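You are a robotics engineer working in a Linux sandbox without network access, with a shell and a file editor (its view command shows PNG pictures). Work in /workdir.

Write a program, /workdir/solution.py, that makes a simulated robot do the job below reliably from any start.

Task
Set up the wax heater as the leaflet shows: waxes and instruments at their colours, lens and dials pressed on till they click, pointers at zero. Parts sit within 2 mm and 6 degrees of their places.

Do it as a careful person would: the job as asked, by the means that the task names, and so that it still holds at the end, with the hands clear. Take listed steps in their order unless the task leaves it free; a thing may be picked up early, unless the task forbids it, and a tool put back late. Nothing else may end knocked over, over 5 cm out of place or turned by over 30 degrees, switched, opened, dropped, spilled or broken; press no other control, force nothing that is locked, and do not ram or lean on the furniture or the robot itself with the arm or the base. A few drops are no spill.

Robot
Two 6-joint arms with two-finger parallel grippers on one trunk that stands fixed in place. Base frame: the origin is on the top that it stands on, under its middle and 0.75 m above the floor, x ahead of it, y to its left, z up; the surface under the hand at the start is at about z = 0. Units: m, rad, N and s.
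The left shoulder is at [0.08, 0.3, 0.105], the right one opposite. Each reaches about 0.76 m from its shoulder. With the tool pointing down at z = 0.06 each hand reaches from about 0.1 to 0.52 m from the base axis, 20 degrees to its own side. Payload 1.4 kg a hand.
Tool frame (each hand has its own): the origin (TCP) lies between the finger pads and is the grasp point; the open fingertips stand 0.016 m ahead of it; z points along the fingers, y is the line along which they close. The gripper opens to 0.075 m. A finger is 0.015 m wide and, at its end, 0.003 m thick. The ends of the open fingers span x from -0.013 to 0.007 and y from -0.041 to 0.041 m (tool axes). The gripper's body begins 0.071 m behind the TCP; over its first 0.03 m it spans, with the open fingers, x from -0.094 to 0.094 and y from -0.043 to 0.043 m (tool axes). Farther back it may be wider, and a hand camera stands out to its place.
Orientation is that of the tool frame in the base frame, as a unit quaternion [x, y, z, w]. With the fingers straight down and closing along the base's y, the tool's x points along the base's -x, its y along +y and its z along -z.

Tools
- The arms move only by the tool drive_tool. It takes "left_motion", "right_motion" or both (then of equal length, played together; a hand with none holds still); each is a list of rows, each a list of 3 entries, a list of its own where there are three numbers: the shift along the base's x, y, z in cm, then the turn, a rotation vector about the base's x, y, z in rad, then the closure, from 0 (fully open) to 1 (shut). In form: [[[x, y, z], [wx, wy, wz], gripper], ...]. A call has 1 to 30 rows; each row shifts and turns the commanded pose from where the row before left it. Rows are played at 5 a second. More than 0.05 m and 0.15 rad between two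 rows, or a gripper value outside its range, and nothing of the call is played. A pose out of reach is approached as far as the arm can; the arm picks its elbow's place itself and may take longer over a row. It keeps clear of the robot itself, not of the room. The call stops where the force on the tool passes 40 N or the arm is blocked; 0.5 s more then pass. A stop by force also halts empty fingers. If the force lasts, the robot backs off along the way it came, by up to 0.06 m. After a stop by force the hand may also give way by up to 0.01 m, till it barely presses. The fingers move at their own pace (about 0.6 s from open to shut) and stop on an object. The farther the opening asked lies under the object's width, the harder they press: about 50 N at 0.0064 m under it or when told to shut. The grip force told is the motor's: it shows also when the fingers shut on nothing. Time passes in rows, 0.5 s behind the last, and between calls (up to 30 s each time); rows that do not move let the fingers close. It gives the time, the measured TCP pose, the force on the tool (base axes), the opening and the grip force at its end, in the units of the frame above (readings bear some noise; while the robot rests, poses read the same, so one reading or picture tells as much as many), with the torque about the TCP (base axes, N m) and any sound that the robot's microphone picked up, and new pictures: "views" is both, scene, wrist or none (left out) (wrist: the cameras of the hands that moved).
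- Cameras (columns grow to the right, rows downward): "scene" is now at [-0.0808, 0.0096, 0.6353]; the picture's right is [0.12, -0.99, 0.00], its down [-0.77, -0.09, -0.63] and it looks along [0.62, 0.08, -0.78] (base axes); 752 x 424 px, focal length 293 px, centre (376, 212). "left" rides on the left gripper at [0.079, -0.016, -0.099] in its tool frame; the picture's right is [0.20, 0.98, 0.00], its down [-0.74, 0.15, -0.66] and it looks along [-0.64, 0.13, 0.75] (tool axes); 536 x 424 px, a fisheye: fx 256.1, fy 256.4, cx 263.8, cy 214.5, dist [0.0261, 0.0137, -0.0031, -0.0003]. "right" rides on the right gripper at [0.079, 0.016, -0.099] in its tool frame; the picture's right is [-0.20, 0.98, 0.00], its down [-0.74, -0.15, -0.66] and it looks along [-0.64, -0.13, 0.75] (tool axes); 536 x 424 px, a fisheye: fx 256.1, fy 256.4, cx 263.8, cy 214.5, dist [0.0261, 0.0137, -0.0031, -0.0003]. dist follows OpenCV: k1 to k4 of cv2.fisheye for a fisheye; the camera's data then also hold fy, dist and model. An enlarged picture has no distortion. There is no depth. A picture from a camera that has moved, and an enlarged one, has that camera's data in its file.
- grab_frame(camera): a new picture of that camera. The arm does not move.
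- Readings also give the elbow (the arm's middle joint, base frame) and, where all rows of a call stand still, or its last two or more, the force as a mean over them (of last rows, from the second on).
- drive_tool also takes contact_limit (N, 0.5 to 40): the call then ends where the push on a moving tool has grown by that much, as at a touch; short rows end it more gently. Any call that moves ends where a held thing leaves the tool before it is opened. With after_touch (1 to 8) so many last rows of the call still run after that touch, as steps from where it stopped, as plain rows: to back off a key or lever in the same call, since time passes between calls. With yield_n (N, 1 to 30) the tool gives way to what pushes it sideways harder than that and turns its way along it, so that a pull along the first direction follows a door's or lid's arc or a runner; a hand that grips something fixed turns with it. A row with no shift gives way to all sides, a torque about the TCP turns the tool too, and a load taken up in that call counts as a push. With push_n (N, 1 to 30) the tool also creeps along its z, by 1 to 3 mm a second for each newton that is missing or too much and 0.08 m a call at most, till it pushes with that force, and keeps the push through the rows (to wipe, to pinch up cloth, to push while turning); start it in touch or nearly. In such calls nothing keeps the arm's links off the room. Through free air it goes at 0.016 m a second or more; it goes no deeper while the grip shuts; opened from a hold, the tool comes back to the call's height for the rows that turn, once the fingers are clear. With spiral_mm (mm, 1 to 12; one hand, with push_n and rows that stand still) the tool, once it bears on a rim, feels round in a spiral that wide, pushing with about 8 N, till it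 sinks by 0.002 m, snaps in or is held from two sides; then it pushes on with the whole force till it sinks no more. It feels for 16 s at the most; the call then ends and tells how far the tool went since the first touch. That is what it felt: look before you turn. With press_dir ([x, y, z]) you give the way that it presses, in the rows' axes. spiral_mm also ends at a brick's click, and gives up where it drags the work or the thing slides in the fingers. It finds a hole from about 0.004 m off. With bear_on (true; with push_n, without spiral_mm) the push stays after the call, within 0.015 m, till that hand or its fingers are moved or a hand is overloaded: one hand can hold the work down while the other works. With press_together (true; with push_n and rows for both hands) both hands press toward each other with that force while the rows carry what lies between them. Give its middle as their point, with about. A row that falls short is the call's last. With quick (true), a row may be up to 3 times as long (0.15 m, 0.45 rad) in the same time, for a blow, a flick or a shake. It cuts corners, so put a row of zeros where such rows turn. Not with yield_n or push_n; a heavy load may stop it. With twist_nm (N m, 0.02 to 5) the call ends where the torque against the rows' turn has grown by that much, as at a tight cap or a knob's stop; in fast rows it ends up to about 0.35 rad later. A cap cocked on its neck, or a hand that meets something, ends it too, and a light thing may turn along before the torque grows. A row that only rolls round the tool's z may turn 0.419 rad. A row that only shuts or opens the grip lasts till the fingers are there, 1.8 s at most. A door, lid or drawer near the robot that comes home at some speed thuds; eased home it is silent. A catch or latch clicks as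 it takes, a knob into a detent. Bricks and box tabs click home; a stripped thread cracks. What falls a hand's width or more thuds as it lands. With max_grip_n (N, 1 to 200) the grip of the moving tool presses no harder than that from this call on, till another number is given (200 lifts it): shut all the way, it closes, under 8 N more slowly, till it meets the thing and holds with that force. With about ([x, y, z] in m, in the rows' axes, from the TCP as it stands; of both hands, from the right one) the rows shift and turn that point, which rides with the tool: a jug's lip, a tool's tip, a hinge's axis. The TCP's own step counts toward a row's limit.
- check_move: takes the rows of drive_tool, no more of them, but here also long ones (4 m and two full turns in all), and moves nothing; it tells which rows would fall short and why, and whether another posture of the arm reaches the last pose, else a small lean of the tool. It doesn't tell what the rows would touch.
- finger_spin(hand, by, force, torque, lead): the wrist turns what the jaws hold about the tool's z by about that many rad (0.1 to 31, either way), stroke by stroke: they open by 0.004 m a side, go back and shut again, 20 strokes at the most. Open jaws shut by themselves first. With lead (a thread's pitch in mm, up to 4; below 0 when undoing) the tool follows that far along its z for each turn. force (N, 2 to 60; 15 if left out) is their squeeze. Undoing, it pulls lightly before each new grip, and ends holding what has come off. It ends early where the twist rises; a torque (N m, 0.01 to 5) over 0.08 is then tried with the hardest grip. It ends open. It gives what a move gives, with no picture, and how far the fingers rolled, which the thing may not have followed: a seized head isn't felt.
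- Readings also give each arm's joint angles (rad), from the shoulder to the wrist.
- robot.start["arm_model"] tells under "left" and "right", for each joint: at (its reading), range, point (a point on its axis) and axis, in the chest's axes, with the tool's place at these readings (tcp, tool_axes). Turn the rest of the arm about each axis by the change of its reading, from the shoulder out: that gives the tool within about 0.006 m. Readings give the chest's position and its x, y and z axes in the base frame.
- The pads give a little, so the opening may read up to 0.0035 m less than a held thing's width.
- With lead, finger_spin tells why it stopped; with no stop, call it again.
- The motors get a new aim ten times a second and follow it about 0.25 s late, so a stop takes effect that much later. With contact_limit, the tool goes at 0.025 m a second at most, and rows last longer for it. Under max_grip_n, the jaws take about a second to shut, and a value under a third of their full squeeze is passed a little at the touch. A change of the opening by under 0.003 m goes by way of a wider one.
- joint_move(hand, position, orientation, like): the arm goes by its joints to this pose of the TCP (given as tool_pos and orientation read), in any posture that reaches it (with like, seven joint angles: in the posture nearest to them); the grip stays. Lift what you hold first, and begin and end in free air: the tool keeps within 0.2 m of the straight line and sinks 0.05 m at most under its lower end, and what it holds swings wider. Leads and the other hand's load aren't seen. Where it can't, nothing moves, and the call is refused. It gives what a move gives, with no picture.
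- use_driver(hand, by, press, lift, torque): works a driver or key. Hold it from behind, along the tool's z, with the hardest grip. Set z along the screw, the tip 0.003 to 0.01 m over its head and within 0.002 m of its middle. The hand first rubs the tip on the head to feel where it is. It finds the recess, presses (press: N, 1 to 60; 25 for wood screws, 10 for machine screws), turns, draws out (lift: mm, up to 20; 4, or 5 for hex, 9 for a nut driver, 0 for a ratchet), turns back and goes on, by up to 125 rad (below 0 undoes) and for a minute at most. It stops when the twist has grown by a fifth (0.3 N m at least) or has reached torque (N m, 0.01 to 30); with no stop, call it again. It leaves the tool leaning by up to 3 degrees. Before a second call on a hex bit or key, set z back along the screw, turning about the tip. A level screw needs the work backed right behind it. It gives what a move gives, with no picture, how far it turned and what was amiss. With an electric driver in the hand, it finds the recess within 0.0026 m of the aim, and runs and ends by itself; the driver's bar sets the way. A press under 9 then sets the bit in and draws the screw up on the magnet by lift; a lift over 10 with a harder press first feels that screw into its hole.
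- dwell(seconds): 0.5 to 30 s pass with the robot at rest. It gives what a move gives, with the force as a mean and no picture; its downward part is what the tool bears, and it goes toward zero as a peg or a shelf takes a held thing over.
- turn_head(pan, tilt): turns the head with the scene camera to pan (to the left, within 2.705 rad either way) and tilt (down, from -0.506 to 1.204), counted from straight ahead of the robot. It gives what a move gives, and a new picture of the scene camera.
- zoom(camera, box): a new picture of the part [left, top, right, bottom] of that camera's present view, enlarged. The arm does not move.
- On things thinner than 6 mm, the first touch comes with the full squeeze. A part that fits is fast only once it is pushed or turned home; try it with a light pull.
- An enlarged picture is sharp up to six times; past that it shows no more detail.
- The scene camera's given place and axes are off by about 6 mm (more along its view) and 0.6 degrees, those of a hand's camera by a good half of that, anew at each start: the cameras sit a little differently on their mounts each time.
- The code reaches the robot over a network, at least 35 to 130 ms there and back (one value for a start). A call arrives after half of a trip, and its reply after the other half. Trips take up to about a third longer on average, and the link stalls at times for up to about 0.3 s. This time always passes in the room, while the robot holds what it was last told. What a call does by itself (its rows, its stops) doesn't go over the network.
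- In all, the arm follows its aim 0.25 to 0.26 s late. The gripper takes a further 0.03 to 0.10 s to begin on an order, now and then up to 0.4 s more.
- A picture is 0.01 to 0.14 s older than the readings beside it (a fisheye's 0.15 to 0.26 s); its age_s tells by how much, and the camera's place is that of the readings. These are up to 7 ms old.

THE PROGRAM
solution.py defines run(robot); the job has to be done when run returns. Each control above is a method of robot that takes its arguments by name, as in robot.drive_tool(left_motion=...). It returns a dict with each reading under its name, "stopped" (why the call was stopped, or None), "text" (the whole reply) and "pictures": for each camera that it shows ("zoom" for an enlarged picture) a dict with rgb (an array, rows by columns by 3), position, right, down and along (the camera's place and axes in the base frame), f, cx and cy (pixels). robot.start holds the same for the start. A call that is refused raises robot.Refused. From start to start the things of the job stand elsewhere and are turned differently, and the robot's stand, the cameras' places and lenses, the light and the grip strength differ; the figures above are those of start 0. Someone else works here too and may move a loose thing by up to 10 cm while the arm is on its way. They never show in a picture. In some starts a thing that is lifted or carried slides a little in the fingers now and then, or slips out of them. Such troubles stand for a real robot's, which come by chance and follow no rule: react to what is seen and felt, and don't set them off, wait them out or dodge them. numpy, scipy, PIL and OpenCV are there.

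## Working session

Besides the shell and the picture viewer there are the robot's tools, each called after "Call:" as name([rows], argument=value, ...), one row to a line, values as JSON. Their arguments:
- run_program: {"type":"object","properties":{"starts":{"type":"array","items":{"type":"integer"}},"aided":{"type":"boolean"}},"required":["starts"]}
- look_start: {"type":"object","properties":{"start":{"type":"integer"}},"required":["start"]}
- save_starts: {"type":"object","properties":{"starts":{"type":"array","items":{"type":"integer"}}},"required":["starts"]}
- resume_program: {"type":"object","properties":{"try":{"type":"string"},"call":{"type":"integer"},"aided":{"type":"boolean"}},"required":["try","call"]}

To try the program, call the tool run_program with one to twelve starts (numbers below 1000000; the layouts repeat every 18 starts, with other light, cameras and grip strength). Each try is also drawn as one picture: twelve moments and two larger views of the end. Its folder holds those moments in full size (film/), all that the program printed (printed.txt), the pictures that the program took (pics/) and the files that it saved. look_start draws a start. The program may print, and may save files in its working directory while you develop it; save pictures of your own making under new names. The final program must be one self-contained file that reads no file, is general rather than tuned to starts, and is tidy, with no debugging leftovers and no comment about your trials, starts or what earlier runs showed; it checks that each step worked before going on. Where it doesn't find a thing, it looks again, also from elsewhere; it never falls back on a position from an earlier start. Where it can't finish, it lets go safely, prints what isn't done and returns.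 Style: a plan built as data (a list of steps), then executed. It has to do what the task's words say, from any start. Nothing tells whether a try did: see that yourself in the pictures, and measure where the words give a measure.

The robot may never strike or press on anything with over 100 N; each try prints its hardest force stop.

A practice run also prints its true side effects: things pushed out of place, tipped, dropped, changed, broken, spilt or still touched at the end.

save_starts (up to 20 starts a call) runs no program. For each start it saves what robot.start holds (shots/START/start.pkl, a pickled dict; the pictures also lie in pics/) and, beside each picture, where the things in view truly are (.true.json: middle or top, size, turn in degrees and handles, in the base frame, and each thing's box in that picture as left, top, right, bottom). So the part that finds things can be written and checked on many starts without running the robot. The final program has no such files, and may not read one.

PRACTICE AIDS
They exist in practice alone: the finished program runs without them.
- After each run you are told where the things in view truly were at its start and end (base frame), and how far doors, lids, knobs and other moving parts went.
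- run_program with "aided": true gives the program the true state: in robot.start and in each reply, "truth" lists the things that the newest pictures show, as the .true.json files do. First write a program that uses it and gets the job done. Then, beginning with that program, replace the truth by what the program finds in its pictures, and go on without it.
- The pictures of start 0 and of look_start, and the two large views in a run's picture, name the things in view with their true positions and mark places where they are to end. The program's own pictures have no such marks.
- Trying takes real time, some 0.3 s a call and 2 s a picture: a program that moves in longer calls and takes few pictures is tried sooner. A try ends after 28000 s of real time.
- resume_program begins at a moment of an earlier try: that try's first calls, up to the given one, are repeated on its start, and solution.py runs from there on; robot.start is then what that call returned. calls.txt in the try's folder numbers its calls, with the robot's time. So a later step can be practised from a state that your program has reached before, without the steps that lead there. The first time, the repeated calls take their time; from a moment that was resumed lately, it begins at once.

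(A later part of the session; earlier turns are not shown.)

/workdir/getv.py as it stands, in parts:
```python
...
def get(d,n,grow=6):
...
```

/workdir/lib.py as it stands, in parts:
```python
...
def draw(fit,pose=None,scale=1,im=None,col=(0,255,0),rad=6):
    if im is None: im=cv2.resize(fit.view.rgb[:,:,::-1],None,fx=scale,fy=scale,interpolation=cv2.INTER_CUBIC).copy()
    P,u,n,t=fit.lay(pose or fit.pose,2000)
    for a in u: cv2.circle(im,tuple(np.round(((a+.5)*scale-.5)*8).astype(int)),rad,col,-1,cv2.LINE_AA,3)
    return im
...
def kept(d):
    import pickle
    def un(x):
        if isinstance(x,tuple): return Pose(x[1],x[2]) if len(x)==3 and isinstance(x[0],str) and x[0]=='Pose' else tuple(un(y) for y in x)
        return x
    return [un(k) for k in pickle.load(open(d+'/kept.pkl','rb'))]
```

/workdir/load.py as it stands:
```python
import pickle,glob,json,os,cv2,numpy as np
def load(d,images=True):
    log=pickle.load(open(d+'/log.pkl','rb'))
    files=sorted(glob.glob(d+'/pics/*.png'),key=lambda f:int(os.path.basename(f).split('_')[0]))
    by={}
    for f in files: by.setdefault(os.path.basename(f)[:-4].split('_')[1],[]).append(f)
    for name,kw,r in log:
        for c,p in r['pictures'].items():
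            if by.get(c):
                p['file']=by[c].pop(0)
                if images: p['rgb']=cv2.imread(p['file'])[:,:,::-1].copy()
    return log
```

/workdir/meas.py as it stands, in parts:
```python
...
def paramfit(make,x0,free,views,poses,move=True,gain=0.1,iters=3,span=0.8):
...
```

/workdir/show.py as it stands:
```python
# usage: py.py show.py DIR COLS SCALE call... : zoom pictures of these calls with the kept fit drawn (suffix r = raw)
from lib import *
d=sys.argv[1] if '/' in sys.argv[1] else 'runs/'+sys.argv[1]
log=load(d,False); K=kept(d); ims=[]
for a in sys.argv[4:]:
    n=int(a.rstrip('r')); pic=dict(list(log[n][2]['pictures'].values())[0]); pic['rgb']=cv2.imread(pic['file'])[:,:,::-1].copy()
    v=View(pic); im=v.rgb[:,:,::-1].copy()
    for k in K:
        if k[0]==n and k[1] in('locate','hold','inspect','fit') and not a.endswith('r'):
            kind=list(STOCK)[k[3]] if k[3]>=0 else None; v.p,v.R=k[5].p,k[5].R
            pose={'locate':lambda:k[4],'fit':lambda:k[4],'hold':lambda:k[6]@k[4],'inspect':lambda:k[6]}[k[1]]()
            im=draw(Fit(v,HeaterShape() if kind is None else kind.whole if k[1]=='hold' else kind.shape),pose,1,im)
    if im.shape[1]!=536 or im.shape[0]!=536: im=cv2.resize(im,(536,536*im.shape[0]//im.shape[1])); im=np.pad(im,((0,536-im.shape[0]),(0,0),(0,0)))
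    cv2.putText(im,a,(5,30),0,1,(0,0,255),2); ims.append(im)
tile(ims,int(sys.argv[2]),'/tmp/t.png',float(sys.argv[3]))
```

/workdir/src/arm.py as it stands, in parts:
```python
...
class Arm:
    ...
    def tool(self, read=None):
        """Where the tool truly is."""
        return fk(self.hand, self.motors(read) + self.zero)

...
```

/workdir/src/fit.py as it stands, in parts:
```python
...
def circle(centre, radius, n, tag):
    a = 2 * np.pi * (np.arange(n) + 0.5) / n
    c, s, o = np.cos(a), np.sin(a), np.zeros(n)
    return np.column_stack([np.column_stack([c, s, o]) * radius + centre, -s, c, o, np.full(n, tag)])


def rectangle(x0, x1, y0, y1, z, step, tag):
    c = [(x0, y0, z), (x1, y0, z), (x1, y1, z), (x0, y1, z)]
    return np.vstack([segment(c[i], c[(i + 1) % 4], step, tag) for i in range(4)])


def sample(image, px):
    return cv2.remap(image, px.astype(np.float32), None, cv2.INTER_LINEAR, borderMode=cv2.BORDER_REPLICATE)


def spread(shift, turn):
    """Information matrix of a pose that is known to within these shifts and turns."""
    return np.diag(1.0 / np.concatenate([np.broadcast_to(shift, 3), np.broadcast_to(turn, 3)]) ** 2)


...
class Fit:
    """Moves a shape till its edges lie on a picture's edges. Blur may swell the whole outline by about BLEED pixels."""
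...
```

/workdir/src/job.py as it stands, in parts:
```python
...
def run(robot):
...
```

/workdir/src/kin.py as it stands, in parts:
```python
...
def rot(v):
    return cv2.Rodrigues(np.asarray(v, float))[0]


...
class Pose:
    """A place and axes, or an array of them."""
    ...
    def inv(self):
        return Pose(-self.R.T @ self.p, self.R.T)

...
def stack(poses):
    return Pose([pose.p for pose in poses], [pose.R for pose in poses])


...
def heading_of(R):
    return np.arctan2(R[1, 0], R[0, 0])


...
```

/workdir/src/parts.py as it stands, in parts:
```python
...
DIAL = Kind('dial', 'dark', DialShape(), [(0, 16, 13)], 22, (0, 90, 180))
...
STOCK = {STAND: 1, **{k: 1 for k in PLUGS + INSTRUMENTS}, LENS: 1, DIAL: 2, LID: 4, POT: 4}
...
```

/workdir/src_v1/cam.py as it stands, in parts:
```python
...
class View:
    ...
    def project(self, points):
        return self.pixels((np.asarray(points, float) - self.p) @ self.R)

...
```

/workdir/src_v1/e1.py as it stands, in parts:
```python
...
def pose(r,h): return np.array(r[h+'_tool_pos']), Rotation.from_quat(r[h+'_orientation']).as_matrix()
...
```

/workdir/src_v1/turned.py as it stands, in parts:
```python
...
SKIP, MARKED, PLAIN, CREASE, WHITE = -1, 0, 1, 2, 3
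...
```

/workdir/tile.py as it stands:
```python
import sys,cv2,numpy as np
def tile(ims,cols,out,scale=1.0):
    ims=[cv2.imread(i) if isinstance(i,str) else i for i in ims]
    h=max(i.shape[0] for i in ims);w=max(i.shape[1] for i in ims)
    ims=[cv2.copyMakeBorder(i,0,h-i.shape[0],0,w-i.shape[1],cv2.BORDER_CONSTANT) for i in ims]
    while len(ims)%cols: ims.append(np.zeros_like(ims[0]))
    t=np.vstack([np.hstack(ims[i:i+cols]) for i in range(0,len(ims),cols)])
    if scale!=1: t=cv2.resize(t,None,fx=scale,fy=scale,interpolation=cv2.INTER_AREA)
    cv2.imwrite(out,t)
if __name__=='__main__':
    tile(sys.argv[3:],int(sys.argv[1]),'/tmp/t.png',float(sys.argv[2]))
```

```bash
cd /workdir && cat > aimerr.py <<'E'
# usage: aimerr.py RUN [kindname] : believed minus true place of the held part relative to the heater, at each aim
from lib import *
import pickle
d='runs/'+sys.argv[1]; L=pickle.load(open(d+'/log.pkl','rb')); K=kept(d)
NAME={'pot':'wax pot','plug':'plug','lid':'lid','lens':'lens','dial':'dial','stand':'stand','instrument':'waxing'}
np.set_printoptions(precision=1)
for k in K:
    if k[1]!='aim': continue
    n,_,hand,ki,H,P=k; kind=list(STOCK)[ki]
    if len(sys.argv)>2 and kind.name!=sys.argv[2]: continue
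    T=L[n][2]['truth']+L[n-1][2]['truth']
    h=[t for t in T if t['name']=='wax heater']; ps=[t for t in T if NAME[kind.name] in t['name']]
    if not h or not ps: continue
    mid=P@(Z*kind.height/2); p=min(ps,key=lambda t:np.linalg.norm(np.array(t['middle'])-mid))
    Ht=Pose([*h[0]['middle'][:2],0],rot(Z*np.radians(h[0]['turned'])))
    print(n,hand[0],kind.name,'rel',(H.inv@mid-Ht.inv@np.array(p['middle']))*1000,'part',(mid-p['middle'])*1000,'heater',(H.p-Ht.p)*1000,'%.1f'%((np.degrees(heading_of(H.R))-h[0]['turned'])),'yaw %.0f %.0f'%(np.degrees(heading_of(P.R)),p['turned']))
E
python3 - <<'E'
import pickle
L=pickle.load(open('/workdir/runs/013_start2/log.pkl','rb'))
print(L[827][2]['truth'][:2])
E
```

```text
[{'name': 'wax heater', 'centre': [0.333, -0.142, 0.028], 'size': [0.22, 0.144, 0.055], 'yaw': -96.0, 'tilt': 0, 'foot_top_z': [0.0, 0.055]}, {'name': 'steel wax pot', 'centre': [0.338, -0.117, 0.043], 'size': [0.036, 0.036, 0.038], 'yaw': -170.0, 'tilt': 0, 'foot_top_z': [0.024, 0.062]}]
```

```bash
cd /workdir && sed -i "s/\['middle'\]/['centre']/g; s/\['turned'\]/['yaw']/g; s/'yaw %.0f %.0f'%(np.degrees(heading_of(P.R)),p\['yaw'\])/'yaw %.0f %.0f tilt %.0f %d'%(np.degrees(heading_of(P.R)),p['yaw'],np.degrees(np.arccos(min(1,P.up[2]))),p['tilt'])/" aimerr.py && python3 py.py aimerr.py 013_start2 > /tmp/o.txt; head -42 /tmp/o.txt; echo; grep dial /tmp/o.txt | awk 'NR%5==1' | head -30; grep -E "stand|instr" /tmp/o.txt
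```

```text
Traceback (most recent call last):
  File "/workdir/py.py", line 1, in <module>
    import sys; sys.path.insert(0,"/workdir"); exec(open(sys.argv[1]).read())
                                               ~~~~^^^^^^^^^^^^^^^^^^^^^^^^^^
  File "<string>", line 4, in <module>
FileNotFoundError: [Errno 2] No such file or directory: 'runs/aimerr.py/log.pkl'
```

```bash
cd /workdir && python3 aimerr.py 013_start2 > /tmp/o.txt; head -36 /tmp/o.txt; echo; grep dial /tmp/o.txt | awk 'NR%6==1' | head -24; grep -E "stand|instr" /tmp/o.txt
```

```text
49 l pot rel [ 0.9 -0.9  0.4] part [-1.  -1.9  1.4] heater [-0.7 -1.   1. ] -0.4 yaw -36 -89 tilt 0 0
53 l pot rel [0.6 0.4 0.4] part [ 1.  -1.5  1.6] heater [ 0.4 -0.8  1.1] -0.2 yaw -37 -89 tilt 0 0
77 l pot rel [ 0.7 -0.  -0.6] part [ 0.5 -1.4  0.3] heater [ 0.7 -1.1  1. ] -0.2 yaw -64 -168 tilt 1 1
81 l pot rel [ 1.2 -0.4  0.3] part [-1.1 -2.8  1. ] heater [-0.8 -1.9  0.8] -0.4 yaw -67 -170 tilt 0 0
120 l pot rel [ 0.7 -0.5  0.1] part [-1.7 -2.   1.1] heater [-0.8 -1.7  1. ] -0.5 yaw -96 -179 tilt 0 0
124 l pot rel [ 0.7 -0.1  0.4] part [-1.7 -2.4  1.9] heater [-0.8 -2.   1.3] -0.4 yaw -96 -176 tilt 0 0
159 r pot rel [-0.2 -0.   0.5] part [ 1.  -0.2  1.3] heater [ 0.8 -0.6  0.6] -0.4 yaw -66 41 tilt 1 1
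163 r pot rel [ 0.9 -0.6  0.3] part [-0.1 -0.9  0.9] heater [ 0.5 -0.2  0.5] -0.2 yaw -66 41 tilt 0 0
192 l plug rel [-0.7 -0.5 -1.5] part [ 4.2 -1.8  0.9] heater [ 3.2 -1.9  2. ] -0.9 yaw 129 -40 tilt 1 1
195 l plug rel [-1.7 -0.7 -1.3] part [ 4.6 -1.   0.7] heater [ 3.9 -2.2  1.7] -0.7 yaw 129 -41 tilt 1 1
238 r plug rel [ 1.6  0.2 -1.9] part [ 0.5  0.2 -3.1] heater [ 0.2  2.  -1.2] -0.2 yaw -80 -177 tilt 1 1
241 r plug rel [ 1.3 -0.1 -1.8] part [ 0.4  0.3 -2.8] heater [ 0.2  1.8 -1. ] -0.2 yaw -89 -179 tilt 2 2
267 r plug rel [ 0.4 -0.2 -1.5] part [ 0.  -0.6 -1.7] heater [ 0.4 -0.3 -0.2] -0.4 yaw -6 -46 tilt 0 0
270 r plug rel [ 0.8  0.1 -2.1] part [-0.6 -0.  -2.3] heater [-0.6  0.8 -0.2] -0.2 yaw -6 -46 tilt 0 0
298 r plug rel [ 0.1 -0.5 -1.6] part [-1.4 -1.8 -1.4] heater [-0.1 -1.9  0.2] -0.6 yaw -96 -150 tilt 0 1
301 r plug rel [ 0.2 -0.3 -1.6] part [-1.4 -1.1 -1.7] heater [-0.6 -1.1 -0.2] -0.4 yaw -96 -151 tilt 0 0
322 r lid rel [ 0.3  0.3 -0.2] part [ 1.1  0.1 -1.1] heater [-0.1  1.  -1.1] -0.5 yaw -6 -24 tilt 0 1
325 r lid rel [ 0.9  0.2 -0.6] part [ 0.2 -0.1 -1.2] heater [-0.5  1.1 -0.6] -0.5 yaw -7 -24 tilt 0 0
348 r lid rel [-0.1  0.  -0.4] part [ 0.3  0.2 -0.7] heater [ 0.   0.3 -0.4] -0.5 yaw -171 132 tilt 1 1
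351 r lid rel [-0.1 -0.7 -0.3] part [-0.4  0.4 -0.7] heater [-0.1  0.6 -0.5] -0.5 yaw -172 132 tilt 0 0
373 l lid rel [1.1 1.2 0.4] part [ 1.5 -2.8  0.3] heater [ 1.5 -2.3 -0.2] -0.6 yaw -22 6 tilt 1 1
376 l lid rel [ 0.9  0.8 -0.2] part [ 0.8 -2.5  0.3] heater [ 1.8 -2.3  0.4] -0.5 yaw -22 7 tilt 0 1
399 l lid rel [0.2 0.8 1.3] part [ 0.6 -1.3  1.6] heater [ 0.4 -1.   0.3] -0.2 yaw -52 -62 tilt 1 1
402 l lid rel [ 0.2  0.2 -0.7] part [-0.8 -1.5  0.6] heater [ 0.7 -2.   0.7] -0.3 yaw -52 -62 tilt 0 1
824 r dial rel [1.9 1.4 1.4] part [1.  0.1 1.9] heater [-0.5  2.5  0.1] 0.1 yaw -98 -98 tilt 0 1
827 r dial rel [1.5 1.  1.8] part [ 0.7 -0.4  1.8] heater [-1.   1.2 -0.5] -0.3 yaw -96 -96 tilt 0 1
832 r dial rel [1.9 0.9 1.9] part [ 0.7 -1.   1.8] heater [-1.   0.8 -0.6] -0.4 yaw -96 -97 tilt 0 1
837 r dial rel [2.4 0.1 2. ] part [-0.3 -1.3  2. ] heater [-1.   1.  -0.4] -0.4 yaw -97 -98 tilt 0 1
849 r dial rel [2.5 0.7 1.9] part [-0.4 -1.   2.3] heater [-1.6  1.4 -0.1] -0.4 yaw -96 -97 tilt 0 0
854 r dial rel [2.7 0.9 2.3] part [ 1.  -1.9  2.3] heater [-0.6  0.6 -0.4] -0.5 yaw -96 -97 tilt 0 1
859 r dial rel [1.7 1.5 2.3] part [0.4 0.1 2.4] heater [-1.4  1.8 -0.2] -0.3 yaw -97 -98 tilt 0 1
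882 r dial rel [1.1 2.1 2.2] part [ 2.7 -0.1  2.3] heater [ 0.1  1.  -0.1] -0.5 yaw -96 -96 tilt 0 1
885 r dial rel [1.3 2.5 2.2] part [2.4 0.2 2.3] heater [-0.5  1.7  0. ] -0.5 yaw -97 -97 tilt 0 1
898 r dial rel [1.2 1.6 0.4] part [0.4 0.1 2.5] heater [-2.   1.4  1.5] -0.2 yaw -97 -97 tilt 1 1
906 r dial rel [1.  2.8 2.2] part [ 2.3 -0.3  2.6] heater [-0.7  0.9  0.3] -0.3 yaw -96 -96 tilt 0 1
920 r dial rel [1.  3.  1.1] part [1.7 0.1 1.9] heater [-1.3  1.5  0.6] -0.0 yaw -96 -96 tilt 1 0

824 r dial rel [1.9 1.4 1.4] part [1.  0.1 1.9] heater [-0.5  2.5  0.1] 0.1 yaw -98 -98 tilt 0 1
859 r dial rel [1.7 1.5 2.3] part [0.4 0.1 2.4] heater [-1.4  1.8 -0.2] -0.3 yaw -97 -98 tilt 0 1
926 r dial rel [0.7 2.  1.6] part [1.  0.5 1.9] heater [-1.1  1.4  0.2] -0.2 yaw -96 -96 tilt 0 1
994 r dial rel [ 2.4 -0.6  1.5] part [-0.   0.4  1.6] heater [-0.2  2.2  0. ] -0.9 yaw -96 -96 tilt 0 1
1053 r dial rel [1.7 1.8 1.3] part [2.2 0.2 1.5] heater [-0.3  1.6  0.1] -0.7 yaw -95 -96 tilt 0 1
1121 r dial rel [1.9 1.4 2.2] part [ 1.9 -0.4  2.4] heater [0.2 1.3 0.2] -0.4 yaw -95 -95 tilt 0 1
1193 r dial rel [1.3 2.4 1.3] part [ 2.7 -0.5  1.5] heater [-0.   0.9  0.1] -0.3 yaw -95 -95 tilt 0 1
1269 r dial rel [0.4 2.7 2.2] part [2.7 0.4 2.2] heater [-0.3  0.7  0. ] -0.2 yaw -95 -95 tilt 0 1
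1315 r dial rel [2.3 1.3 1.7] part [2.2 0.2 1.6] heater [-0.1  1.9 -0.2] -0.9 yaw -94 -94 tilt 0 1
1390 r dial rel [1.9 1.9 2. ] part [ 2.5 -0.   2.2] heater [-0.2  1.5  0.2] -0.7 yaw -93 -93 tilt 0 1
1474 r dial rel [-0.1 -0.6  2. ] part [-3.6 -1.2  0.8] heater [-2.2 -1.9 -1. ] -0.3 yaw -93 -92 tilt 0 1
1561 r dial rel [-0.4 -2.   3.6] part [-4.1 -0.5  2.3] heater [-1.  -1.5 -0.8] -0.3 yaw -92 -91 tilt 1 0
1629 r dial rel [-1.1 -1.9  2.4] part [-3.7  1.8  2. ] heater [-0.9  0.2  0.1] -0.2 yaw -93 -92 tilt 1 2
1692 r dial rel [-1.9 -0.7  2.8] part [-2.5  1.6  2.4] heater [-1.4 -0.1  0.2] -0.3 yaw -93 -91 tilt 0 1
1781 r dial rel [-2.8 -1.4  2. ] part [-3.3  2.3  2. ] heater [-2.5  0.1  0.1] -0.0 yaw -93 -91 tilt 0 1
1833 r dial rel [-2.6 -0.7  2.5] part [-2.8  1.9  2.1] heater [-2.2 -0.2  0.1] -0.0 yaw -93 -91 tilt 1 0
1913 r dial rel [ 0.5 -1.4  1.3] part [-3.9  0.1  0.4] heater [-2.2  0.4 -0.8] 0.1 yaw -93 -92 tilt 0 1
2004 r dial rel [-0.5 -1.1  2.8] part [-3.1  0.5  2. ] heater [-1.2 -0.6 -0.5] -0.2 yaw -93 -92 tilt 1 1
2086 r dial rel [-0.1 -2.1  2.3] part [-5.   0.5  1.6] heater [-2.9  0.3 -0.7] 0.0 yaw -92 -91 tilt 2 1
2156 r stand rel [ 0.7  0.2 -0. ] part [-0.9  0.2 -1.6] heater [-1.3  1.6 -1.4] 0.0 yaw -93 -93 tilt 0 1
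2160 r stand rel [2.4 0.8 0. ] part [-0.5 -1.8 -1.2] heater [-1.4  1.1 -1.2] -0.0 yaw -93 -93 tilt 1 1
2184 r instrument rel [ 0.3  1.6 -0.2] part [ 0.9  0.8 -1.5] heater [-1.9  0.6 -0.8] -0.0 yaw 41 -46 tilt 1 1
2188 r instrument rel [-0.3  1.7 -1.2] part [ 1.4  0.8 -2.7] heater [-1.5  0.3 -0.9] -0.1 yaw 38 -45 tilt 2 1
2225 r instrument rel [-0.1  5.6 -3.4] part [ 4.   0.  -4.9] heater [-2.7 -0.4 -1.3] 0.1 yaw 23 -63 tilt 1 1
2228 r instrument rel [ 0.8  1.6 -1.6] part [ 0.2 -1.  -3.4] heater [-2.2 -0.5 -1.6] 0.0 yaw 19 -59 tilt 12 2
2232 r instrument rel [-0.9 -0.3 -4.1] part [-1.  -0.1 -5.9] heater [-1.7  0.2 -1.3] -0.1 yaw -93 -163 tilt 3 11
2235 r instrument rel [-4.6 -1.2 -3.3] part [-2.2  4.5 -4.8] heater [-2.2  0.9 -0.9] 0.0 yaw -99 -164 tilt 5 14
2242 r instrument rel [-5.4  0.  -4.7] part [-0.9  5.6 -6.8] heater [-2.3  1.1 -1.4] 0.1 yaw -108 -174 tilt 1 20
2251 r instrument rel [-4.1  0.1 -6.2] part [-1.   4.2 -8.1] heater [-2.2  1.1 -1.2] 0.1 yaw -115 -174 tilt 3 20
2259 r instrument rel [-0.5 -0.6 -7.8] part [-2.1  0.7 -9.4] heater [-2.4  1.  -1.1] 0.1 yaw -116 -168 tilt 4 23
2266 r instrument rel [-0.8 -0.5 -9.6] part [ -1.4   1.2 -11.5] heater [-2.   1.4 -1.2] 0.1 yaw -124 -175 tilt 1 19
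2273 r instrument rel [-2.1 -0.8 -8.7] part [ -1.6   2.3 -10.3] heater [-2.   1.2 -0.8] 0.1 yaw -124 -175 tilt 1 20
```

```bash
cd /workdir && python3 show.py 013_start2 4 0.62 826 826r 815 2183 2202r 2224 2227 2234 2212 2250 2199 428
```

```text
(no output)
```

View /tmp/t.png

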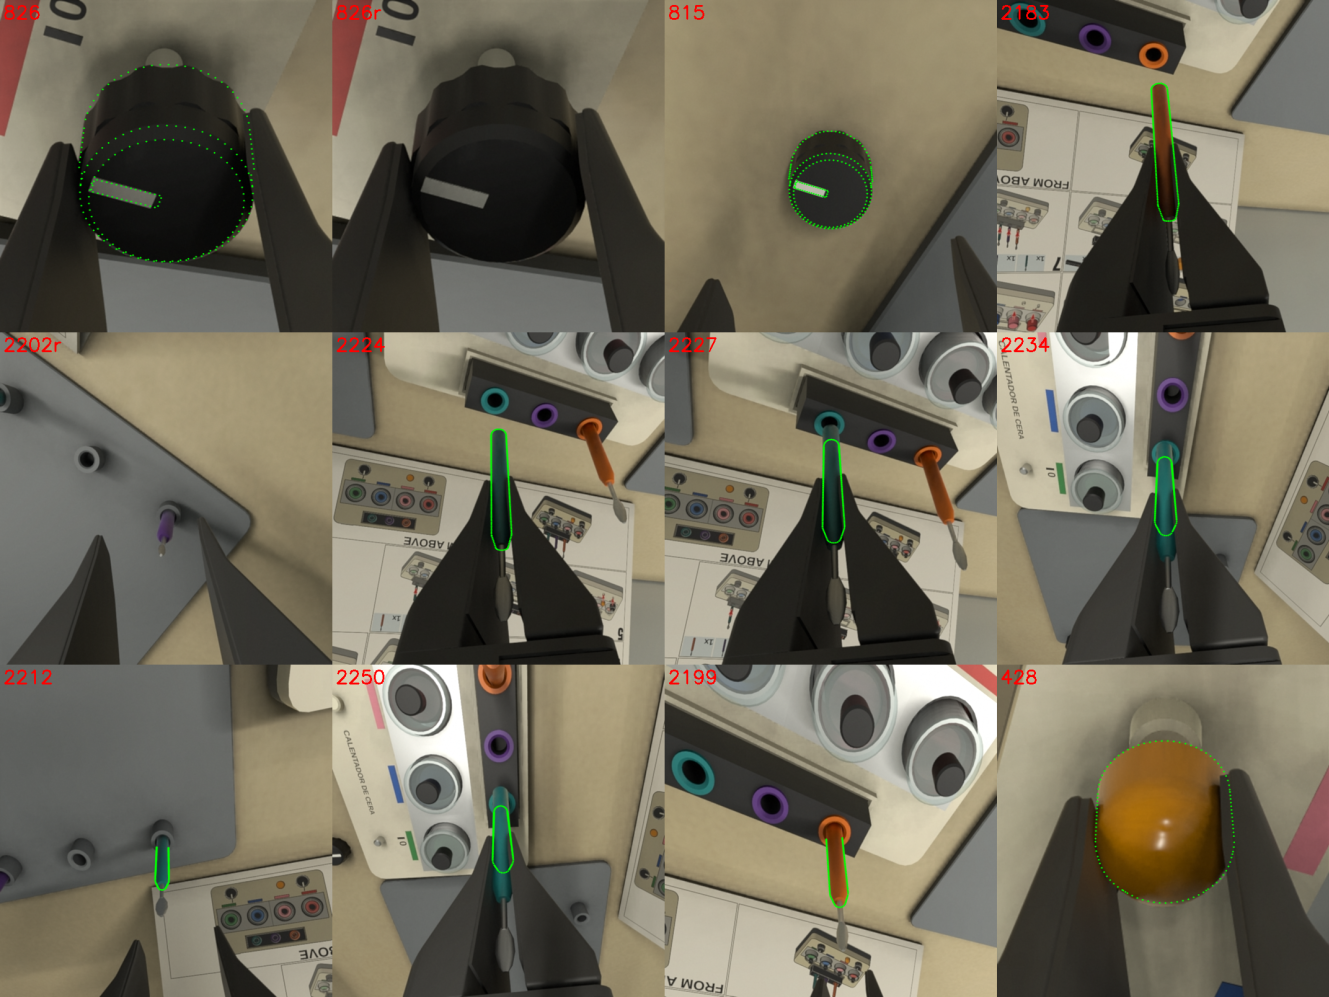

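```bash
cd /workdir && cat src/fit.py src/turned.py src/shapes.py meas.py
```

```text
# ---------------------------------------------------------------- fitting outlines to pictures
def segment(a, b, step, tag):
    """Edge samples: rows of point, tangent and tag. Seen from outside, the marked side lies to the left."""
    a, b = np.array(a, float), np.array(b, float)
    n = max(1, int(np.linalg.norm(b - a) / step + 0.5))
    points = a + (b - a) * ((np.arange(n) + 0.5) / n)[:, None]
    return np.column_stack([points, np.tile(unit(b - a), (n, 1)), np.full(n, tag)])


def circle(centre, radius, n, tag):
    a = 2 * np.pi * (np.arange(n) + 0.5) / n
    c, s, o = np.cos(a), np.sin(a), np.zeros(n)
    return np.column_stack([np.column_stack([c, s, o]) * radius + centre, -s, c, o, np.full(n, tag)])


def rectangle(x0, x1, y0, y1, z, step, tag):
    c = [(x0, y0, z), (x1, y0, z), (x1, y1, z), (x0, y1, z)]
    return np.vstack([segment(c[i], c[(i + 1) % 4], step, tag) for i in range(4)])


def sample(image, px):
    return cv2.remap(image, px.astype(np.float32), None, cv2.INTER_LINEAR, borderMode=cv2.BORDER_REPLICATE)


def spread(shift, turn):
    """Information matrix of a pose that is known to within these shifts and turns."""
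    return np.diag(1.0 / np.concatenate([np.broadcast_to(shift, 3), np.broadcast_to(turn, 3)]) ** 2)


# A tone tells how an edge looks: weights for the relative step in red, green and blue toward the
# marked side, a weight for the step's size, and how much the edge counts in a fit's score.
def step_tone(inner, outer):
    step = np.log(np.divide(inner, outer))
    gain = 1 / (0.2 * np.linalg.norm(step))
    return [*(2 * gain * unit(step)), -gain, 1]


def hue_tone(chroma, plain=0.8):
    step = np.array([chroma[0], 0, chroma[1]])
    return [*(unit(step - step.mean()) / (0.05 + 0.07 * np.linalg.norm(step))), plain, 1]


DARK_TONE, LIGHT_TONE = [-2.4, -2.4, -2.4, 0, 1], [1.6, 1.6, 1.6, 0, 1]
PLAIN_TONE, CREASE_TONE = [0, 0, 0, 12, 1], [0, 0, 0, 12, 0.3]


class Fit:
    """Moves a shape till its edges lie on a picture's edges. Blur may swell the whole outline by about BLEED pixels."""
    BLEED = 0.3

    def __init__(self, view, shape, screens=()):
        self.view, self.shape, self.screens = view, shape, screens
        self.tones = np.array(shape.tones, np.float32)
        self.pose, self.info, self.score, self.seen = None, np.zeros((6, 6)), 0.0, 0.0

    def lay(self, pose, most=260):
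        """The visible edge samples: points, pixels, normals (toward the marked side) and tones."""
        view = self.view
        edges = self.shape.edges(pose.inv @ view.p)
        edges = edges[::len(edges) // most + 1]
        P = pose @ edges[:, :3]
        u = view.project(P)
        t = view.project(P + edges[:, 3:6] @ pose.R.T * 1e-4) - u
        t /= np.linalg.norm(t, axis=1, keepdims=True) + 1e-12
        ok = view.shows(P, u)
        for screen in self.screens:
            ok &= ~screen.hides(P, view.p)
        self.seen = ok.mean() if len(ok) else 0.0
        return P[ok], u[ok], np.column_stack([t[:, 1], -t[:, 0]])[ok], self.tones[edges[ok, 6].astype(int)]

    @staticmethod
    def contrast(step, tones):
        return (step @ tones[:, :3, None])[..., 0] + np.sqrt((step * step) @ np.ones(3, np.float32)) * tones[:, 3:4]

    def strength(self, u, n, tones, half, step):
        """How well the picture matches each edge at offsets along its normal."""
        s = np.arange(-half - 3, half + 4) * step
        at, image = u[:, None] + n[:, None] * s[None, :, None], self.view.blurred(step)
        line = sum(sample(image, at + n[:, None, ::-1] * [k, -k]) for k in (-1.3 * step, 0, 1.3 * step)) / 3
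        return s[3:-3], self.contrast((line[:, 4:-2] - line[:, 2:-4]) / ((line[:, 6:] + line[:, :-6]) / 2 + 15), tones)

    def run(self, pose, info, reach, prior=None):
        """Refines pose, searching reach pixels around the edges. info tells how well prior is known."""
        prior = prior or pose
        self.pose, self.score = pose, 0.0
        known = np.pad(info, (0, 1))
        known[6, 6] = 1 / self.BLEED ** 2
        stages = [reach]
        while stages[-1] > 3.1:
            stages.append(max(3.0, stages[-1] * 0.55))
        for reach in stages + stages[-1:]:
            P, u, n, tones = self.lay(pose)
            if len(P) < 10:
                return self
            step = 1 if reach <= 9 else 2 if reach <= 20 else 4
            s, g = self.strength(u, n, tones, int(np.ceil(reach / step)) + 1, step)
            left, mid, right = g[:, :-2], g[:, 1:-1], g[:, 2:]
            peak = np.where((mid >= left) & (mid > right), np.tanh(np.maximum(mid, 0)) ** 2, 0)
            where = s[1:-1] + step * np.clip(0.5 * (left - right) / np.minimum(left - 2 * mid + right, -1e-9), -0.5, 0.5)
            slope = ((self.view.project(P + np.eye(3)[:, None] * 1e-5) - u) * n).sum(2).T * 1e5
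            J = np.column_stack([slope, np.cross(P - pose.p, slope), np.ones(len(P))])
            off, d = np.append(pose.minus(prior), 0), np.zeros(7)
            for width in np.geomspace(reach * 0.6, max(0.8, reach * 0.2), 5):
                like = peak * np.exp(-0.5 * ((where - (J @ d)[:, None]) / width) ** 2)
                like /= like.sum(1, keepdims=True) + 0.08
                weight = like.sum(1) * min(1.0, 60.0 / len(P)) / (0.6 * width) ** 2
                goal = (like * where).sum(1) / (like.sum(1) + 1e-9)
                H = J.T @ (J * weight[:, None])
                d = np.linalg.solve(H + known, J.T @ (weight * goal) - known @ off)
            pose = pose.moved(d[:3], d[3:6])
        slack = max(1.0, 2e-4 * np.linalg.norm(slope, axis=1).mean())
        support = (peak * np.exp(-0.5 * ((where - (J @ d)[:, None]) / slack) ** 2)).max(1)
        self.info = H[:6, :6] - np.outer(H[6, :6], H[6, :6]) / (H[6, 6] + known[6, 6])
        self.pose, self.score = pose, float(np.average(support, weights=tones[:, 4]))
        return self

    def search(self, pose, info, reach, step):
        """Shifts pose to where its outline meets the most edges; gives it and a score."""
        P, u, n, tones = self.lay(pose, 90)
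        if len(P) < 10:
            return pose, 0.0
        g = np.arange(-(reach // step), reach // step + 1) * step
        shifts = np.array([(x, y) for x in g for y in g if x * x + y * y <= 1.3 * reach ** 2], np.float32)
        grid = np.tile((u + n * step).astype(np.float32), len(shifts)) + shifts.ravel()
        across = np.tile((n * 2 * step).astype(np.float32), len(shifts))
        a, b = (sample(self.view.blurred(step), at.reshape(len(u), -1, 2)) for at in (grid, grid - across))
        match = np.tanh(np.maximum(self.contrast((a - b) / ((a + b) / 2 + 15), tones), 0))
        total = tones[:, 4] @ match / tones[:, 4].sum() * (1 - 0.08 * (shifts ** 2).sum(1) / reach ** 2)
        mid = P.mean(0)
        ray = self.view.rays(self.view.project(mid) + shifts[np.argmax(total)])
        depth = ray @ info[:3, :3] @ (mid - self.view.p) / (ray @ info[:3, :3] @ ray)
        return pose.moved(self.view.p + ray * depth - mid), float(total.max())

    def scale(self, point):
        """Pixels per metre at a point."""
        return self.view.f[0] / max(0.03, (point - self.view.p) @ self.view.R[:, 2])

    def near(self, poses, reach, info, keep=1):
        """The best fit within about reach metres of any of these poses."""
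        scale = self.scale(poses[0].p)
        coarse = scale * max(0.0015, reach / 16)
        step = 2 if coarse < 3 else 4 if coarse < 7 else 8
        found = sorted((self.search(p, info, max(step, scale * reach), step) for p in poses), key=lambda f: -f[1])
        fits = [copy.copy(self).run(pose, info, max(1.5 * step + 2, 0.003 * scale)) for pose, _ in found[:keep]]
        return max(fits, key=lambda f: f.score)

    def sighting(self, known, doubt):
        """Where the camera stood, with its information matrix, if the thing is at known to within doubt."""
        eye = known @ self.pose.inv @ Pose(self.view.p, self.view.R)
        info = self.info - self.info @ np.linalg.solve(self.info + doubt, self.info)
        lever = np.eye(6)
        lever[:3, 3:] = np.cross(known.p - eye.p, np.eye(3))
        return eye, lever.T @ info @ lever


# ---------------------------------------------------------------- outlines
SKIP, MARKED, PLAIN, CREASE, WHITE = -1, 0, 1, 2, 3


class Turned:
    """A solid of revolution. Its profile runs from the bottom's middle out, up and in again, in mm:
    radius, height, the tag of the face that begins there, and how that corner shows between two
    visible faces (0 not, 1 faintly, 2 clearly, 3 as the foot of that face)."""

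    def __init__(self, profile, tone=DARK_TONE, step=0.0012):
        self.tones = [tone, PLAIN_TONE, CREASE_TONE, LIGHT_TONE]
        table = np.array(profile, float)
        self.corner, self.face = table[:, :2] / 1000, table[:-1, 2].astype(int)
        self.crease = np.array([SKIP, CREASE, PLAIN, MARKED])[table[:, 3].astype(int)]
        self.run = np.diff(self.corner, axis=0)
        self.normal = self.run[:, ::-1] * [1, -1] / np.linalg.norm(self.run, axis=1, keepdims=True)
        self.level = (self.normal * self.corner[:-1]).sum(1)
        self.step = step
        count = np.ceil(2 * np.pi * self.corner[1:-1, 0] / step).astype(int)
        self.ring = np.repeat(np.arange(1, len(table) - 1), count)
        self.angle = np.concatenate([np.linspace(0, 2 * np.pi, n, endpoint=False) for n in count])

    def hides(self, points, eye):
        """Whether the solid lies between each point and the eye."""
        p, d = points[:, None], (eye - points)[:, None]
        nr, nz = self.normal.T
        k, m = self.level - nz * p[..., 2], -nz * d[..., 2]
        a = nr ** 2 * (d[..., :2] ** 2).sum(2) - m * m + 1e-18
        b = nr ** 2 * (p[..., :2] * d[..., :2]).sum(2) - k * m
        root = b * b - a * (nr ** 2 * (p[..., :2] ** 2).sum(2) - k * k)
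        hit = np.zeros(len(points), bool)
        for sign in (1, -1):
            t = (sign * np.sqrt(np.maximum(root, 0)) - b) / a
            at = p + d * t[..., None]
            rz = np.stack([np.hypot(at[..., 0], at[..., 1]), at[..., 2]], -1) - self.corner[:-1]
            along = (rz * self.run).sum(2) / (self.run ** 2).sum(1)
            hit |= ((t > 0) & (t < 1) & (along >= 0) & (along <= 1) & (np.abs((rz * self.normal).sum(2)) < 1e-6)).any(1)
        return hit

    def edges(self, eye):
        def spun(rz, angle):
            return np.column_stack([rz[..., 0] * np.cos(angle), rz[..., 0] * np.sin(angle), rz[..., 1] + 0 * angle])

        i, angle = self.ring, self.angle
        points, before, after = (spun(rz, angle) for rz in (self.corner[i], self.normal[i - 1], self.normal[i]))
        sees_before, sees_after = (((eye - points) * n).sum(1) > 0 for n in (before, after))
        tags = np.where(sees_before & sees_after, self.crease[i],
                        np.where(sees_after, self.face[i], np.where(sees_before, self.face[i - 1], SKIP)))
        tangents = np.column_stack([-np.sin(angle), np.cos(angle), 0 * angle]) * np.where(sees_after, 1, -1)[:, None]
        rows, outward = [np.column_stack([points, tangents, tags])], [(before + after) / 2]
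        for k, (nr, nz) in enumerate(self.normal):
            c = (self.level[k] - nz * eye[2]) / (nr * np.hypot(eye[0], eye[1]) + 1e-12)
            if nr > 0.01 and abs(c) < 1:
                for side in (1, -1):
                    at = np.array([np.arctan2(eye[1], eye[0]) + side * np.arccos(c)])
                    ends = [spun(self.corner[j], at)[0] for j in (k, k + 1)][::side]
                    rows.append(segment(*ends, self.step, self.face[k]))
                    outward.append(np.repeat(spun(self.normal[k], at), len(rows[-1]), 0))
        rows, outward = np.vstack(rows), np.vstack(outward)
        used = rows[:, 6] != SKIP
        return rows[used][~self.hides(rows[used, :3] + outward[used] * 1e-4, eye)]


class Marks:
    """Fixed edges on a flat top."""

    def __init__(self, rows, tones):
        self.rows, self.tones = np.vstack(rows), tones

    def edges(self, eye):
        return self.rows


class Lofted:
    """A dark solid through rectangles at rising heights: rows of z, x0, x1, y0 and y1, in mm."""
    tones = [DARK_TONE]

    def __init__(self, sections, step):
        self.rings = np.array([[(x0, y0, z), (x1, y0, z), (x1, y1, z), (x0, y1, z)] for z, x0, x1, y0, y1 in sections]) / 1000
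        last = len(sections) - 1
        faces = [[(0, i) for i in (3, 2, 1, 0)], [(last, i) for i in range(4)]]
        faces += [[(k, i), (k, (i + 1) % 4), (k + 1, (i + 1) % 4), (k + 1, i)] for k in range(last) for i in range(4)]
        corners = np.array([[self.rings[c] for c in face] for face in faces])
        self.middle, self.normal = corners.mean(1), np.cross(corners[:, 2] - corners[:, 0], corners[:, 3] - corners[:, 1])
        owner = {(face[i - 1], face[i]): n for n, face in enumerate(faces) for i in range(4)}
        self.sides = [(n, owner[b, a], segment(self.rings[a], self.rings[b], step, MARKED)) for (a, b), n in owner.items()]

    def edges(self, eye):
        seen = ((eye - self.middle) * self.normal).sum(1) > 0
        return np.vstack([np.zeros((0, 7))] + [rows for near, far, rows in self.sides if seen[near] and not seen[far]])


class Fingers:
    """Both fingers at an opening, in the tool's axes."""
    tones = [DARK_TONE]
    SECTIONS = ((-54, -65, 7.7, 3.5, 24.5), (-13, -31, 7.4, 0.8, 7.7), (14.8, -6, 6.5, 0, 3), (16, -4.5, 5.5, 0.1, 2))

    def __init__(self, opening):
        half = opening * 500
        self.both = [Lofted([(z, x0, x1, *sorted((s * (y0 + half), s * (y1 + half)))) for z, x0, x1, y0, y1 in self.SECTIONS],
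                            0.0006) for s in (1, -1)]

    def edges(self, eye):
        rows = np.vstack([finger.edges(eye) for finger in self.both])
        return rows[rows[:, 2] > -0.03]


class DialShape(Turned):
    """The dial, with its pointer along y."""

    def __init__(self):
        super().__init__([(0, 0, MARKED, 0), (12.5, 0, MARKED, 0), (12.5, 11, SKIP, 0), (12, 11.01, MARKED, 0),
                          (12, 14.7, MARKED, 1), (10.7, 16, MARKED, 1), (0, 16, SKIP, 0)])
        self.pointer = rectangle(-0.0011, 0.0011, 0.001, 0.0105, 0.016, 0.0007, WHITE)

    def edges(self, eye):
        return np.vstack([super().edges(eye), self.pointer[:len(self.pointer) * (eye[2] > 0.03)]])


class LidShape(Turned):
    """The lid: a dark knob on a clear disc, through which its spigot shows."""

    def __init__(self):
        knob = [(6.45, 8.9, MARKED, 3), (7.6, 21.9, MARKED, 1), (6.5, 23, MARKED, 1), (0, 23, SKIP, 0)]
        super().__init__([(0, 6, SKIP, 0), (19.5, 6, PLAIN, 0), (19.5, 8, PLAIN, 1)] + knob)
        self.knob = Turned([(0, 8.9, SKIP, 0)] + knob)
        self.spigot = Turned([(0, 0, SKIP, 0), (13, 0, CREASE, 0), (15.1, 2.65, CREASE, 0), (15.1, 6, CREASE, 0), (0, 6, SKIP, 0)])

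    def edges(self, eye):
        under = self.spigot.edges(eye)
        return np.vstack([super().edges(eye), under[~self.knob.hides(under[:, :3], eye)]])


# Chroma: the logarithms of red and of blue over green, in neutral light.
CHROMA = {'red': (0.97, -0.08), 'pink': (0.41, 0.10), 'blue': (-0.55, 0.56), 'green': (-0.60, -0.50),
          'amber': (0.45, -1.5), 'orange': (0.75, -0.95), 'purple': (0.45, 0.8), 'teal': (-1.1, 0.0)}
TABLE_CHROMA, CREAM_CHROMA = np.array([0.075, -0.16]), np.array([0.035, -0.09])
WAXES, HANDLES = ('red', 'pink', 'blue', 'green'), ('orange', 'purple', 'teal')
RING_X, RING_TOP = (-0.036, 0.0, 0.036), 0.030


class StandShape(Lofted):
    """The stand, with x from its orange ring to its teal one."""
    tones = [DARK_TONE] + [hue_tone(CHROMA[c]) for c in HANDLES]

    def __init__(self):
        super().__init__([(0, -54, 54, -11, 11), (28, -54, 54, -11, 11)], 0.002)
        self.collars = np.vstack([circle((x, 0, RING_TOP), 0.009, 30, 1 + i) for i, x in enumerate(RING_X)]
                                 + [circle((x, 0, RING_TOP - 0.0018), 0.0051, 14, MARKED) for x in RING_X])

    def edges(self, eye):
        return np.vstack([super().edges(eye), self.collars[:len(self.collars) * (unit(eye - Z * RING_TOP)[2] > 0.25)]])


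DECK, WELL_DEPTH = 0.046, 0.022
WELL_X, WELL_Y = (-0.078, -0.026, 0.026, 0.078), 0.002
SHAFTS, STUB, FRAME_Y = ((-0.07, -0.053, DECK), (0.07, -0.053, DECK)), (-0.028, -0.053, DECK), 0.052
HEATER_HALF = np.array([0.11, 0.072, DECK / 2])


class HeaterShape:
    """The marks on the heater's deck, but for what the solids on it hide. Its axes: x toward the green well, y toward the stand."""
    CREAM = (215, 208, 185)
    BARS = ((205, 80, 72), (232, 142, 160), (65, 110, 180), (72, 140, 78))

    def __init__(self, solids=()):
        rim = [((-0.098, -0.072), (0.098, -0.072)), ((0.11, -0.06), (0.11, 0.06)),
               ((0.098, 0.072), (-0.098, 0.072)), ((-0.11, 0.06), (-0.11, -0.06))]
        self.solids = solids
        self.tones = [PLAIN_TONE, step_tone((90, 88, 80), self.CREAM), [3, 3, 4, 0, 1]]
        self.tones += [step_tone(bar, self.CREAM) for bar in self.BARS] + [hue_tone(CHROMA[c]) for c in WAXES]
        self.flat = np.vstack([rectangle(-0.10385, 0.10385, -0.0239, 0.0278, DECK, 0.004, 0)]
                              + [rectangle(x - 0.00075, x + 0.00075, -0.0389, -0.0329, DECK, 0.002, 1) for x in (-0.07, 0.07)]
                              + [segment((*a, DECK), (*b, DECK), 0.005, 2) for a, b in rim]
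                              + [rectangle(x - 0.014, x + 0.014, -0.031, -0.026, DECK, 0.002, 3 + i) for i, x in enumerate(WELL_X)])
        self.lips = np.vstack([circle((x, WELL_Y, DECK - 0.0019), 0.0186, 32, 7 + i) for i, x in enumerate(WELL_X)])

    def edges(self, eye):
        sight = eye - self.lips[:, :3]
        in_view = self.lips[:, 4] * sight[:, 0] - self.lips[:, 3] * sight[:, 1] < 0.7 * sight[:, 2]
        rows = np.vstack([self.flat, self.lips[in_view]])
        for solid in self.solids:
            rows = rows[~solid.hides(rows[:, :3], eye, 0.0015)]
        return rows
# dev: fit profile parameters + poses on several pictures
from lib import *
from scipy.optimize import minimize
def getpics(run):
    log=load(run); return {int(p['file'].split('/')[-1][:3]):p for n,k,r in log for c,p in r['pictures'].items() if c=='zoom'}
def energy(F,pose):
    P,u,n,t=F.lay(pose,2000); s,g=F.strength(u,n,t,0,1); return np.tanh(g[:,0]*0.5).mean()
def paramfit(make,x0,free,views,poses,move=True,gain=0.1,iters=3,span=0.8):
    x=np.array(x0,float); Fs=[Fit(v,make(x)) for v in views]; poses=list(poses)
    for it in range(iters):
        if move:
            for i,F in enumerate(Fs): poses[i]=F.run(poses[i],spread(0.01,0.2),6).pose
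        for k in free:
            g=x[k]+np.linspace(-span,span,17)/(1+it); g=g[g>0.25] if x0[k]>0 else g; e=[]
            for val in g:
                y=x.copy(); y[k]=val; sh=make(y); [setattr(F,'shape',sh) for F in Fs]; e.append(np.mean([energy(F,p) for F,p in zip(Fs,poses)]))
            x[k]=g[np.argmax(e)]; sh=make(x); [setattr(F,'shape',sh) for F in Fs]
    return x,Fs,poses
```

```bash
cd /workdir && cat > /tmp/d.py <<'E'
from getv import *
ims=[]
for n in (826,1473,1690):
    K=kept('runs/013_start2'); n=min([k[0] for k in K if k[1]=='hold'],key=lambda m:abs(m-n))
    v,P=get('013_start2',n)
    for z in (0,16):
        s=16;R=17
        x,y=np.meshgrid(np.arange(-R*s,R*s)/s,np.arange(R*s,-R*s,-1)/s)
        im=sample(v.rgb,v.project(P@(np.stack([x,y,0*x+z],-1)/1000)))[:,:,::-1].astype(float)
        im=(255*(im/255)**0.5).astype(np.uint8).copy()
        for r in (10,12,13): 
            for a in np.arange(72)*np.pi/36: cv2.circle(im,(int(R*s+r*s*np.cos(a)),int(R*s+r*s*np.sin(a))),1,(0,0,255),-1)
        cv2.circle(im,(R*s,R*s),2,(0,255,0),-1)
        ims.append(im)
tile(ims[::2]+ims[1::2],3,'/tmp/t.png',0.85)
E
python3 py.py /tmp/d.py
```

```text
(no output)
```

View /tmp/t.png

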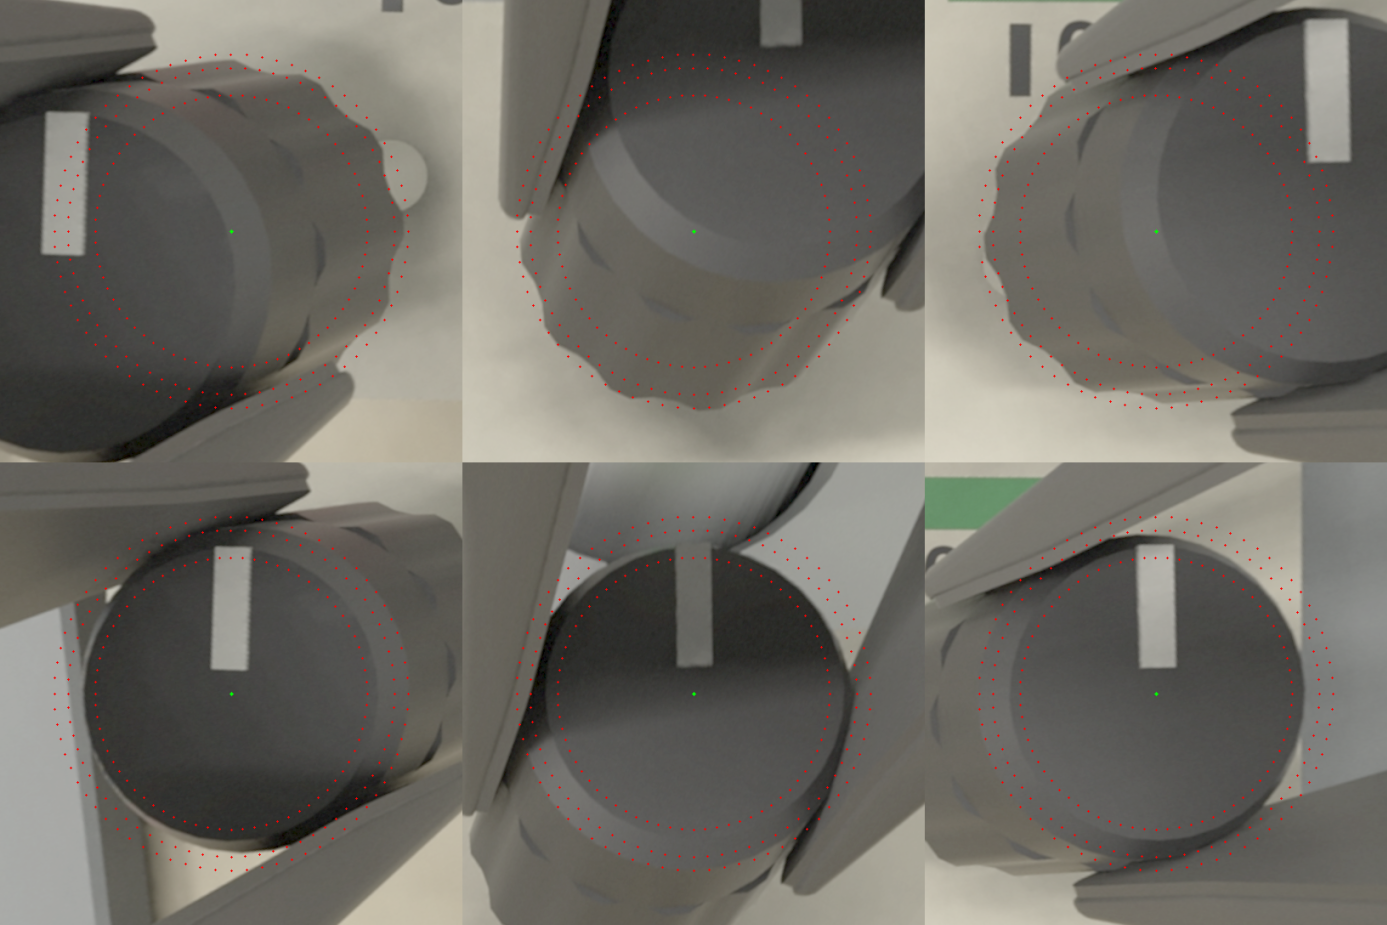

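```bash
cd /workdir && cat > /tmp/d.py <<'E'
from getv import *
import pickle
d='runs/013_start2';K=kept(d);L=pickle.load(open(d+'/log.pkl','rb'))
class D(Turned):
    def __init__(s,x):
        rb,rm,zs,zc,rt,w,y0,y1,zp,pw=x; s.x=x
        super().__init__([(0,0,MARKED,0),(rb,0,MARKED,0),(rb,zs,MARKED,0),(rb,zc,MARKED,1),(rt,16,MARKED,1),(0,16,SKIP,0)])
        s.pointer=rectangle(-w/1000,w/1000,y0/1000,y1/1000,zp/1000,0.0007,WHITE)
    def edges(s,eye):
        rows=super().edges(eye); rb,rm=s.x[:2]
        a=np.arctan2(rows[:,1],rows[:,0]); rib=np.where(rows[:,5]==0,np.abs(np.cos(6*a))**s.x[9],0.75)
        rows[:,:2]*=(1+(rm/rb-1)*rib*(rows[:,2]<s.x[2]/1000))[:,None]
        return np.vstack([rows,s.pointer])
aims=[k for k in K if k[1]=='aim' and list(STOCK)[k[3]] is DIAL][::3]
vs,ps,tr=[],[],[]
for k in aims:
    n,_,hand,ki,H,P=k
    try: v,p=get('013_start2',n-1)
    except IndexError: continue
    T=L[n][2]['truth']+L[n-1][2]['truth']; h=[t for t in T if t['name']=='wax heater'][0]
    t=min([t for t in T if 'dial' in t['name']],key=lambda t:np.linalg.norm(t['centre']-p.p))
    Ht=Pose([*h['centre'][:2],0],rot(Z*np.radians(h['yaw'])))
    true=(p@P.inv)@(H@(Ht.inv@np.array(t['centre'])))
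    vs.append(v);ps.append(p);tr.append(true)
def report(ps):
    e=np.array([v.tool.R.T@(p@(Z*.008)-t) for v,p,t in zip(vs,ps,tr)])*1000; print('tool-frame err',e.mean(0),e.std(0))
report(ps)
x=[12.4,13,11.3,14.7,11,1.35,2,11.1,16.1,2]
x,Fs,p2=paramfit(D,x,[0,3,4,5,6,7,8,9],vs[::2],ps[::2],iters=4,span=0.5); print(x)
for x in (x,):
    F=[Fit(v,D(x)).run(p,spread(0.01,0.1),12) for v,p in zip(vs,ps)]; report([f.pose for f in F]); print(np.mean([f.score for f in F]))
    print(np.mean([v.tool.R.T@f.pose.up for v,f in zip(vs,F)],0),np.mean([v.tool.R.T@Z for v in vs],0))
tile([draw(f) for f in F[::8]][:4],4,'/tmp/t.png',0.65)
E
python3 py.py /tmp/d.py
```

```text
tool-frame err [ 1.987   0.2371 -2.0342] [0.6908 0.6738 0.6709]
[12.3844 13.     11.3    14.5021 10.9688  1.2927  1.875  11.1208 16.1625  0.9583]
tool-frame err [ 0.8015 -0.0333 -0.5584] [0.5548 0.6592 0.7357]
0.8237369738871709
[-0.0391  0.0037 -0.998 ] [-0.0356  0.0042 -0.9982]
```

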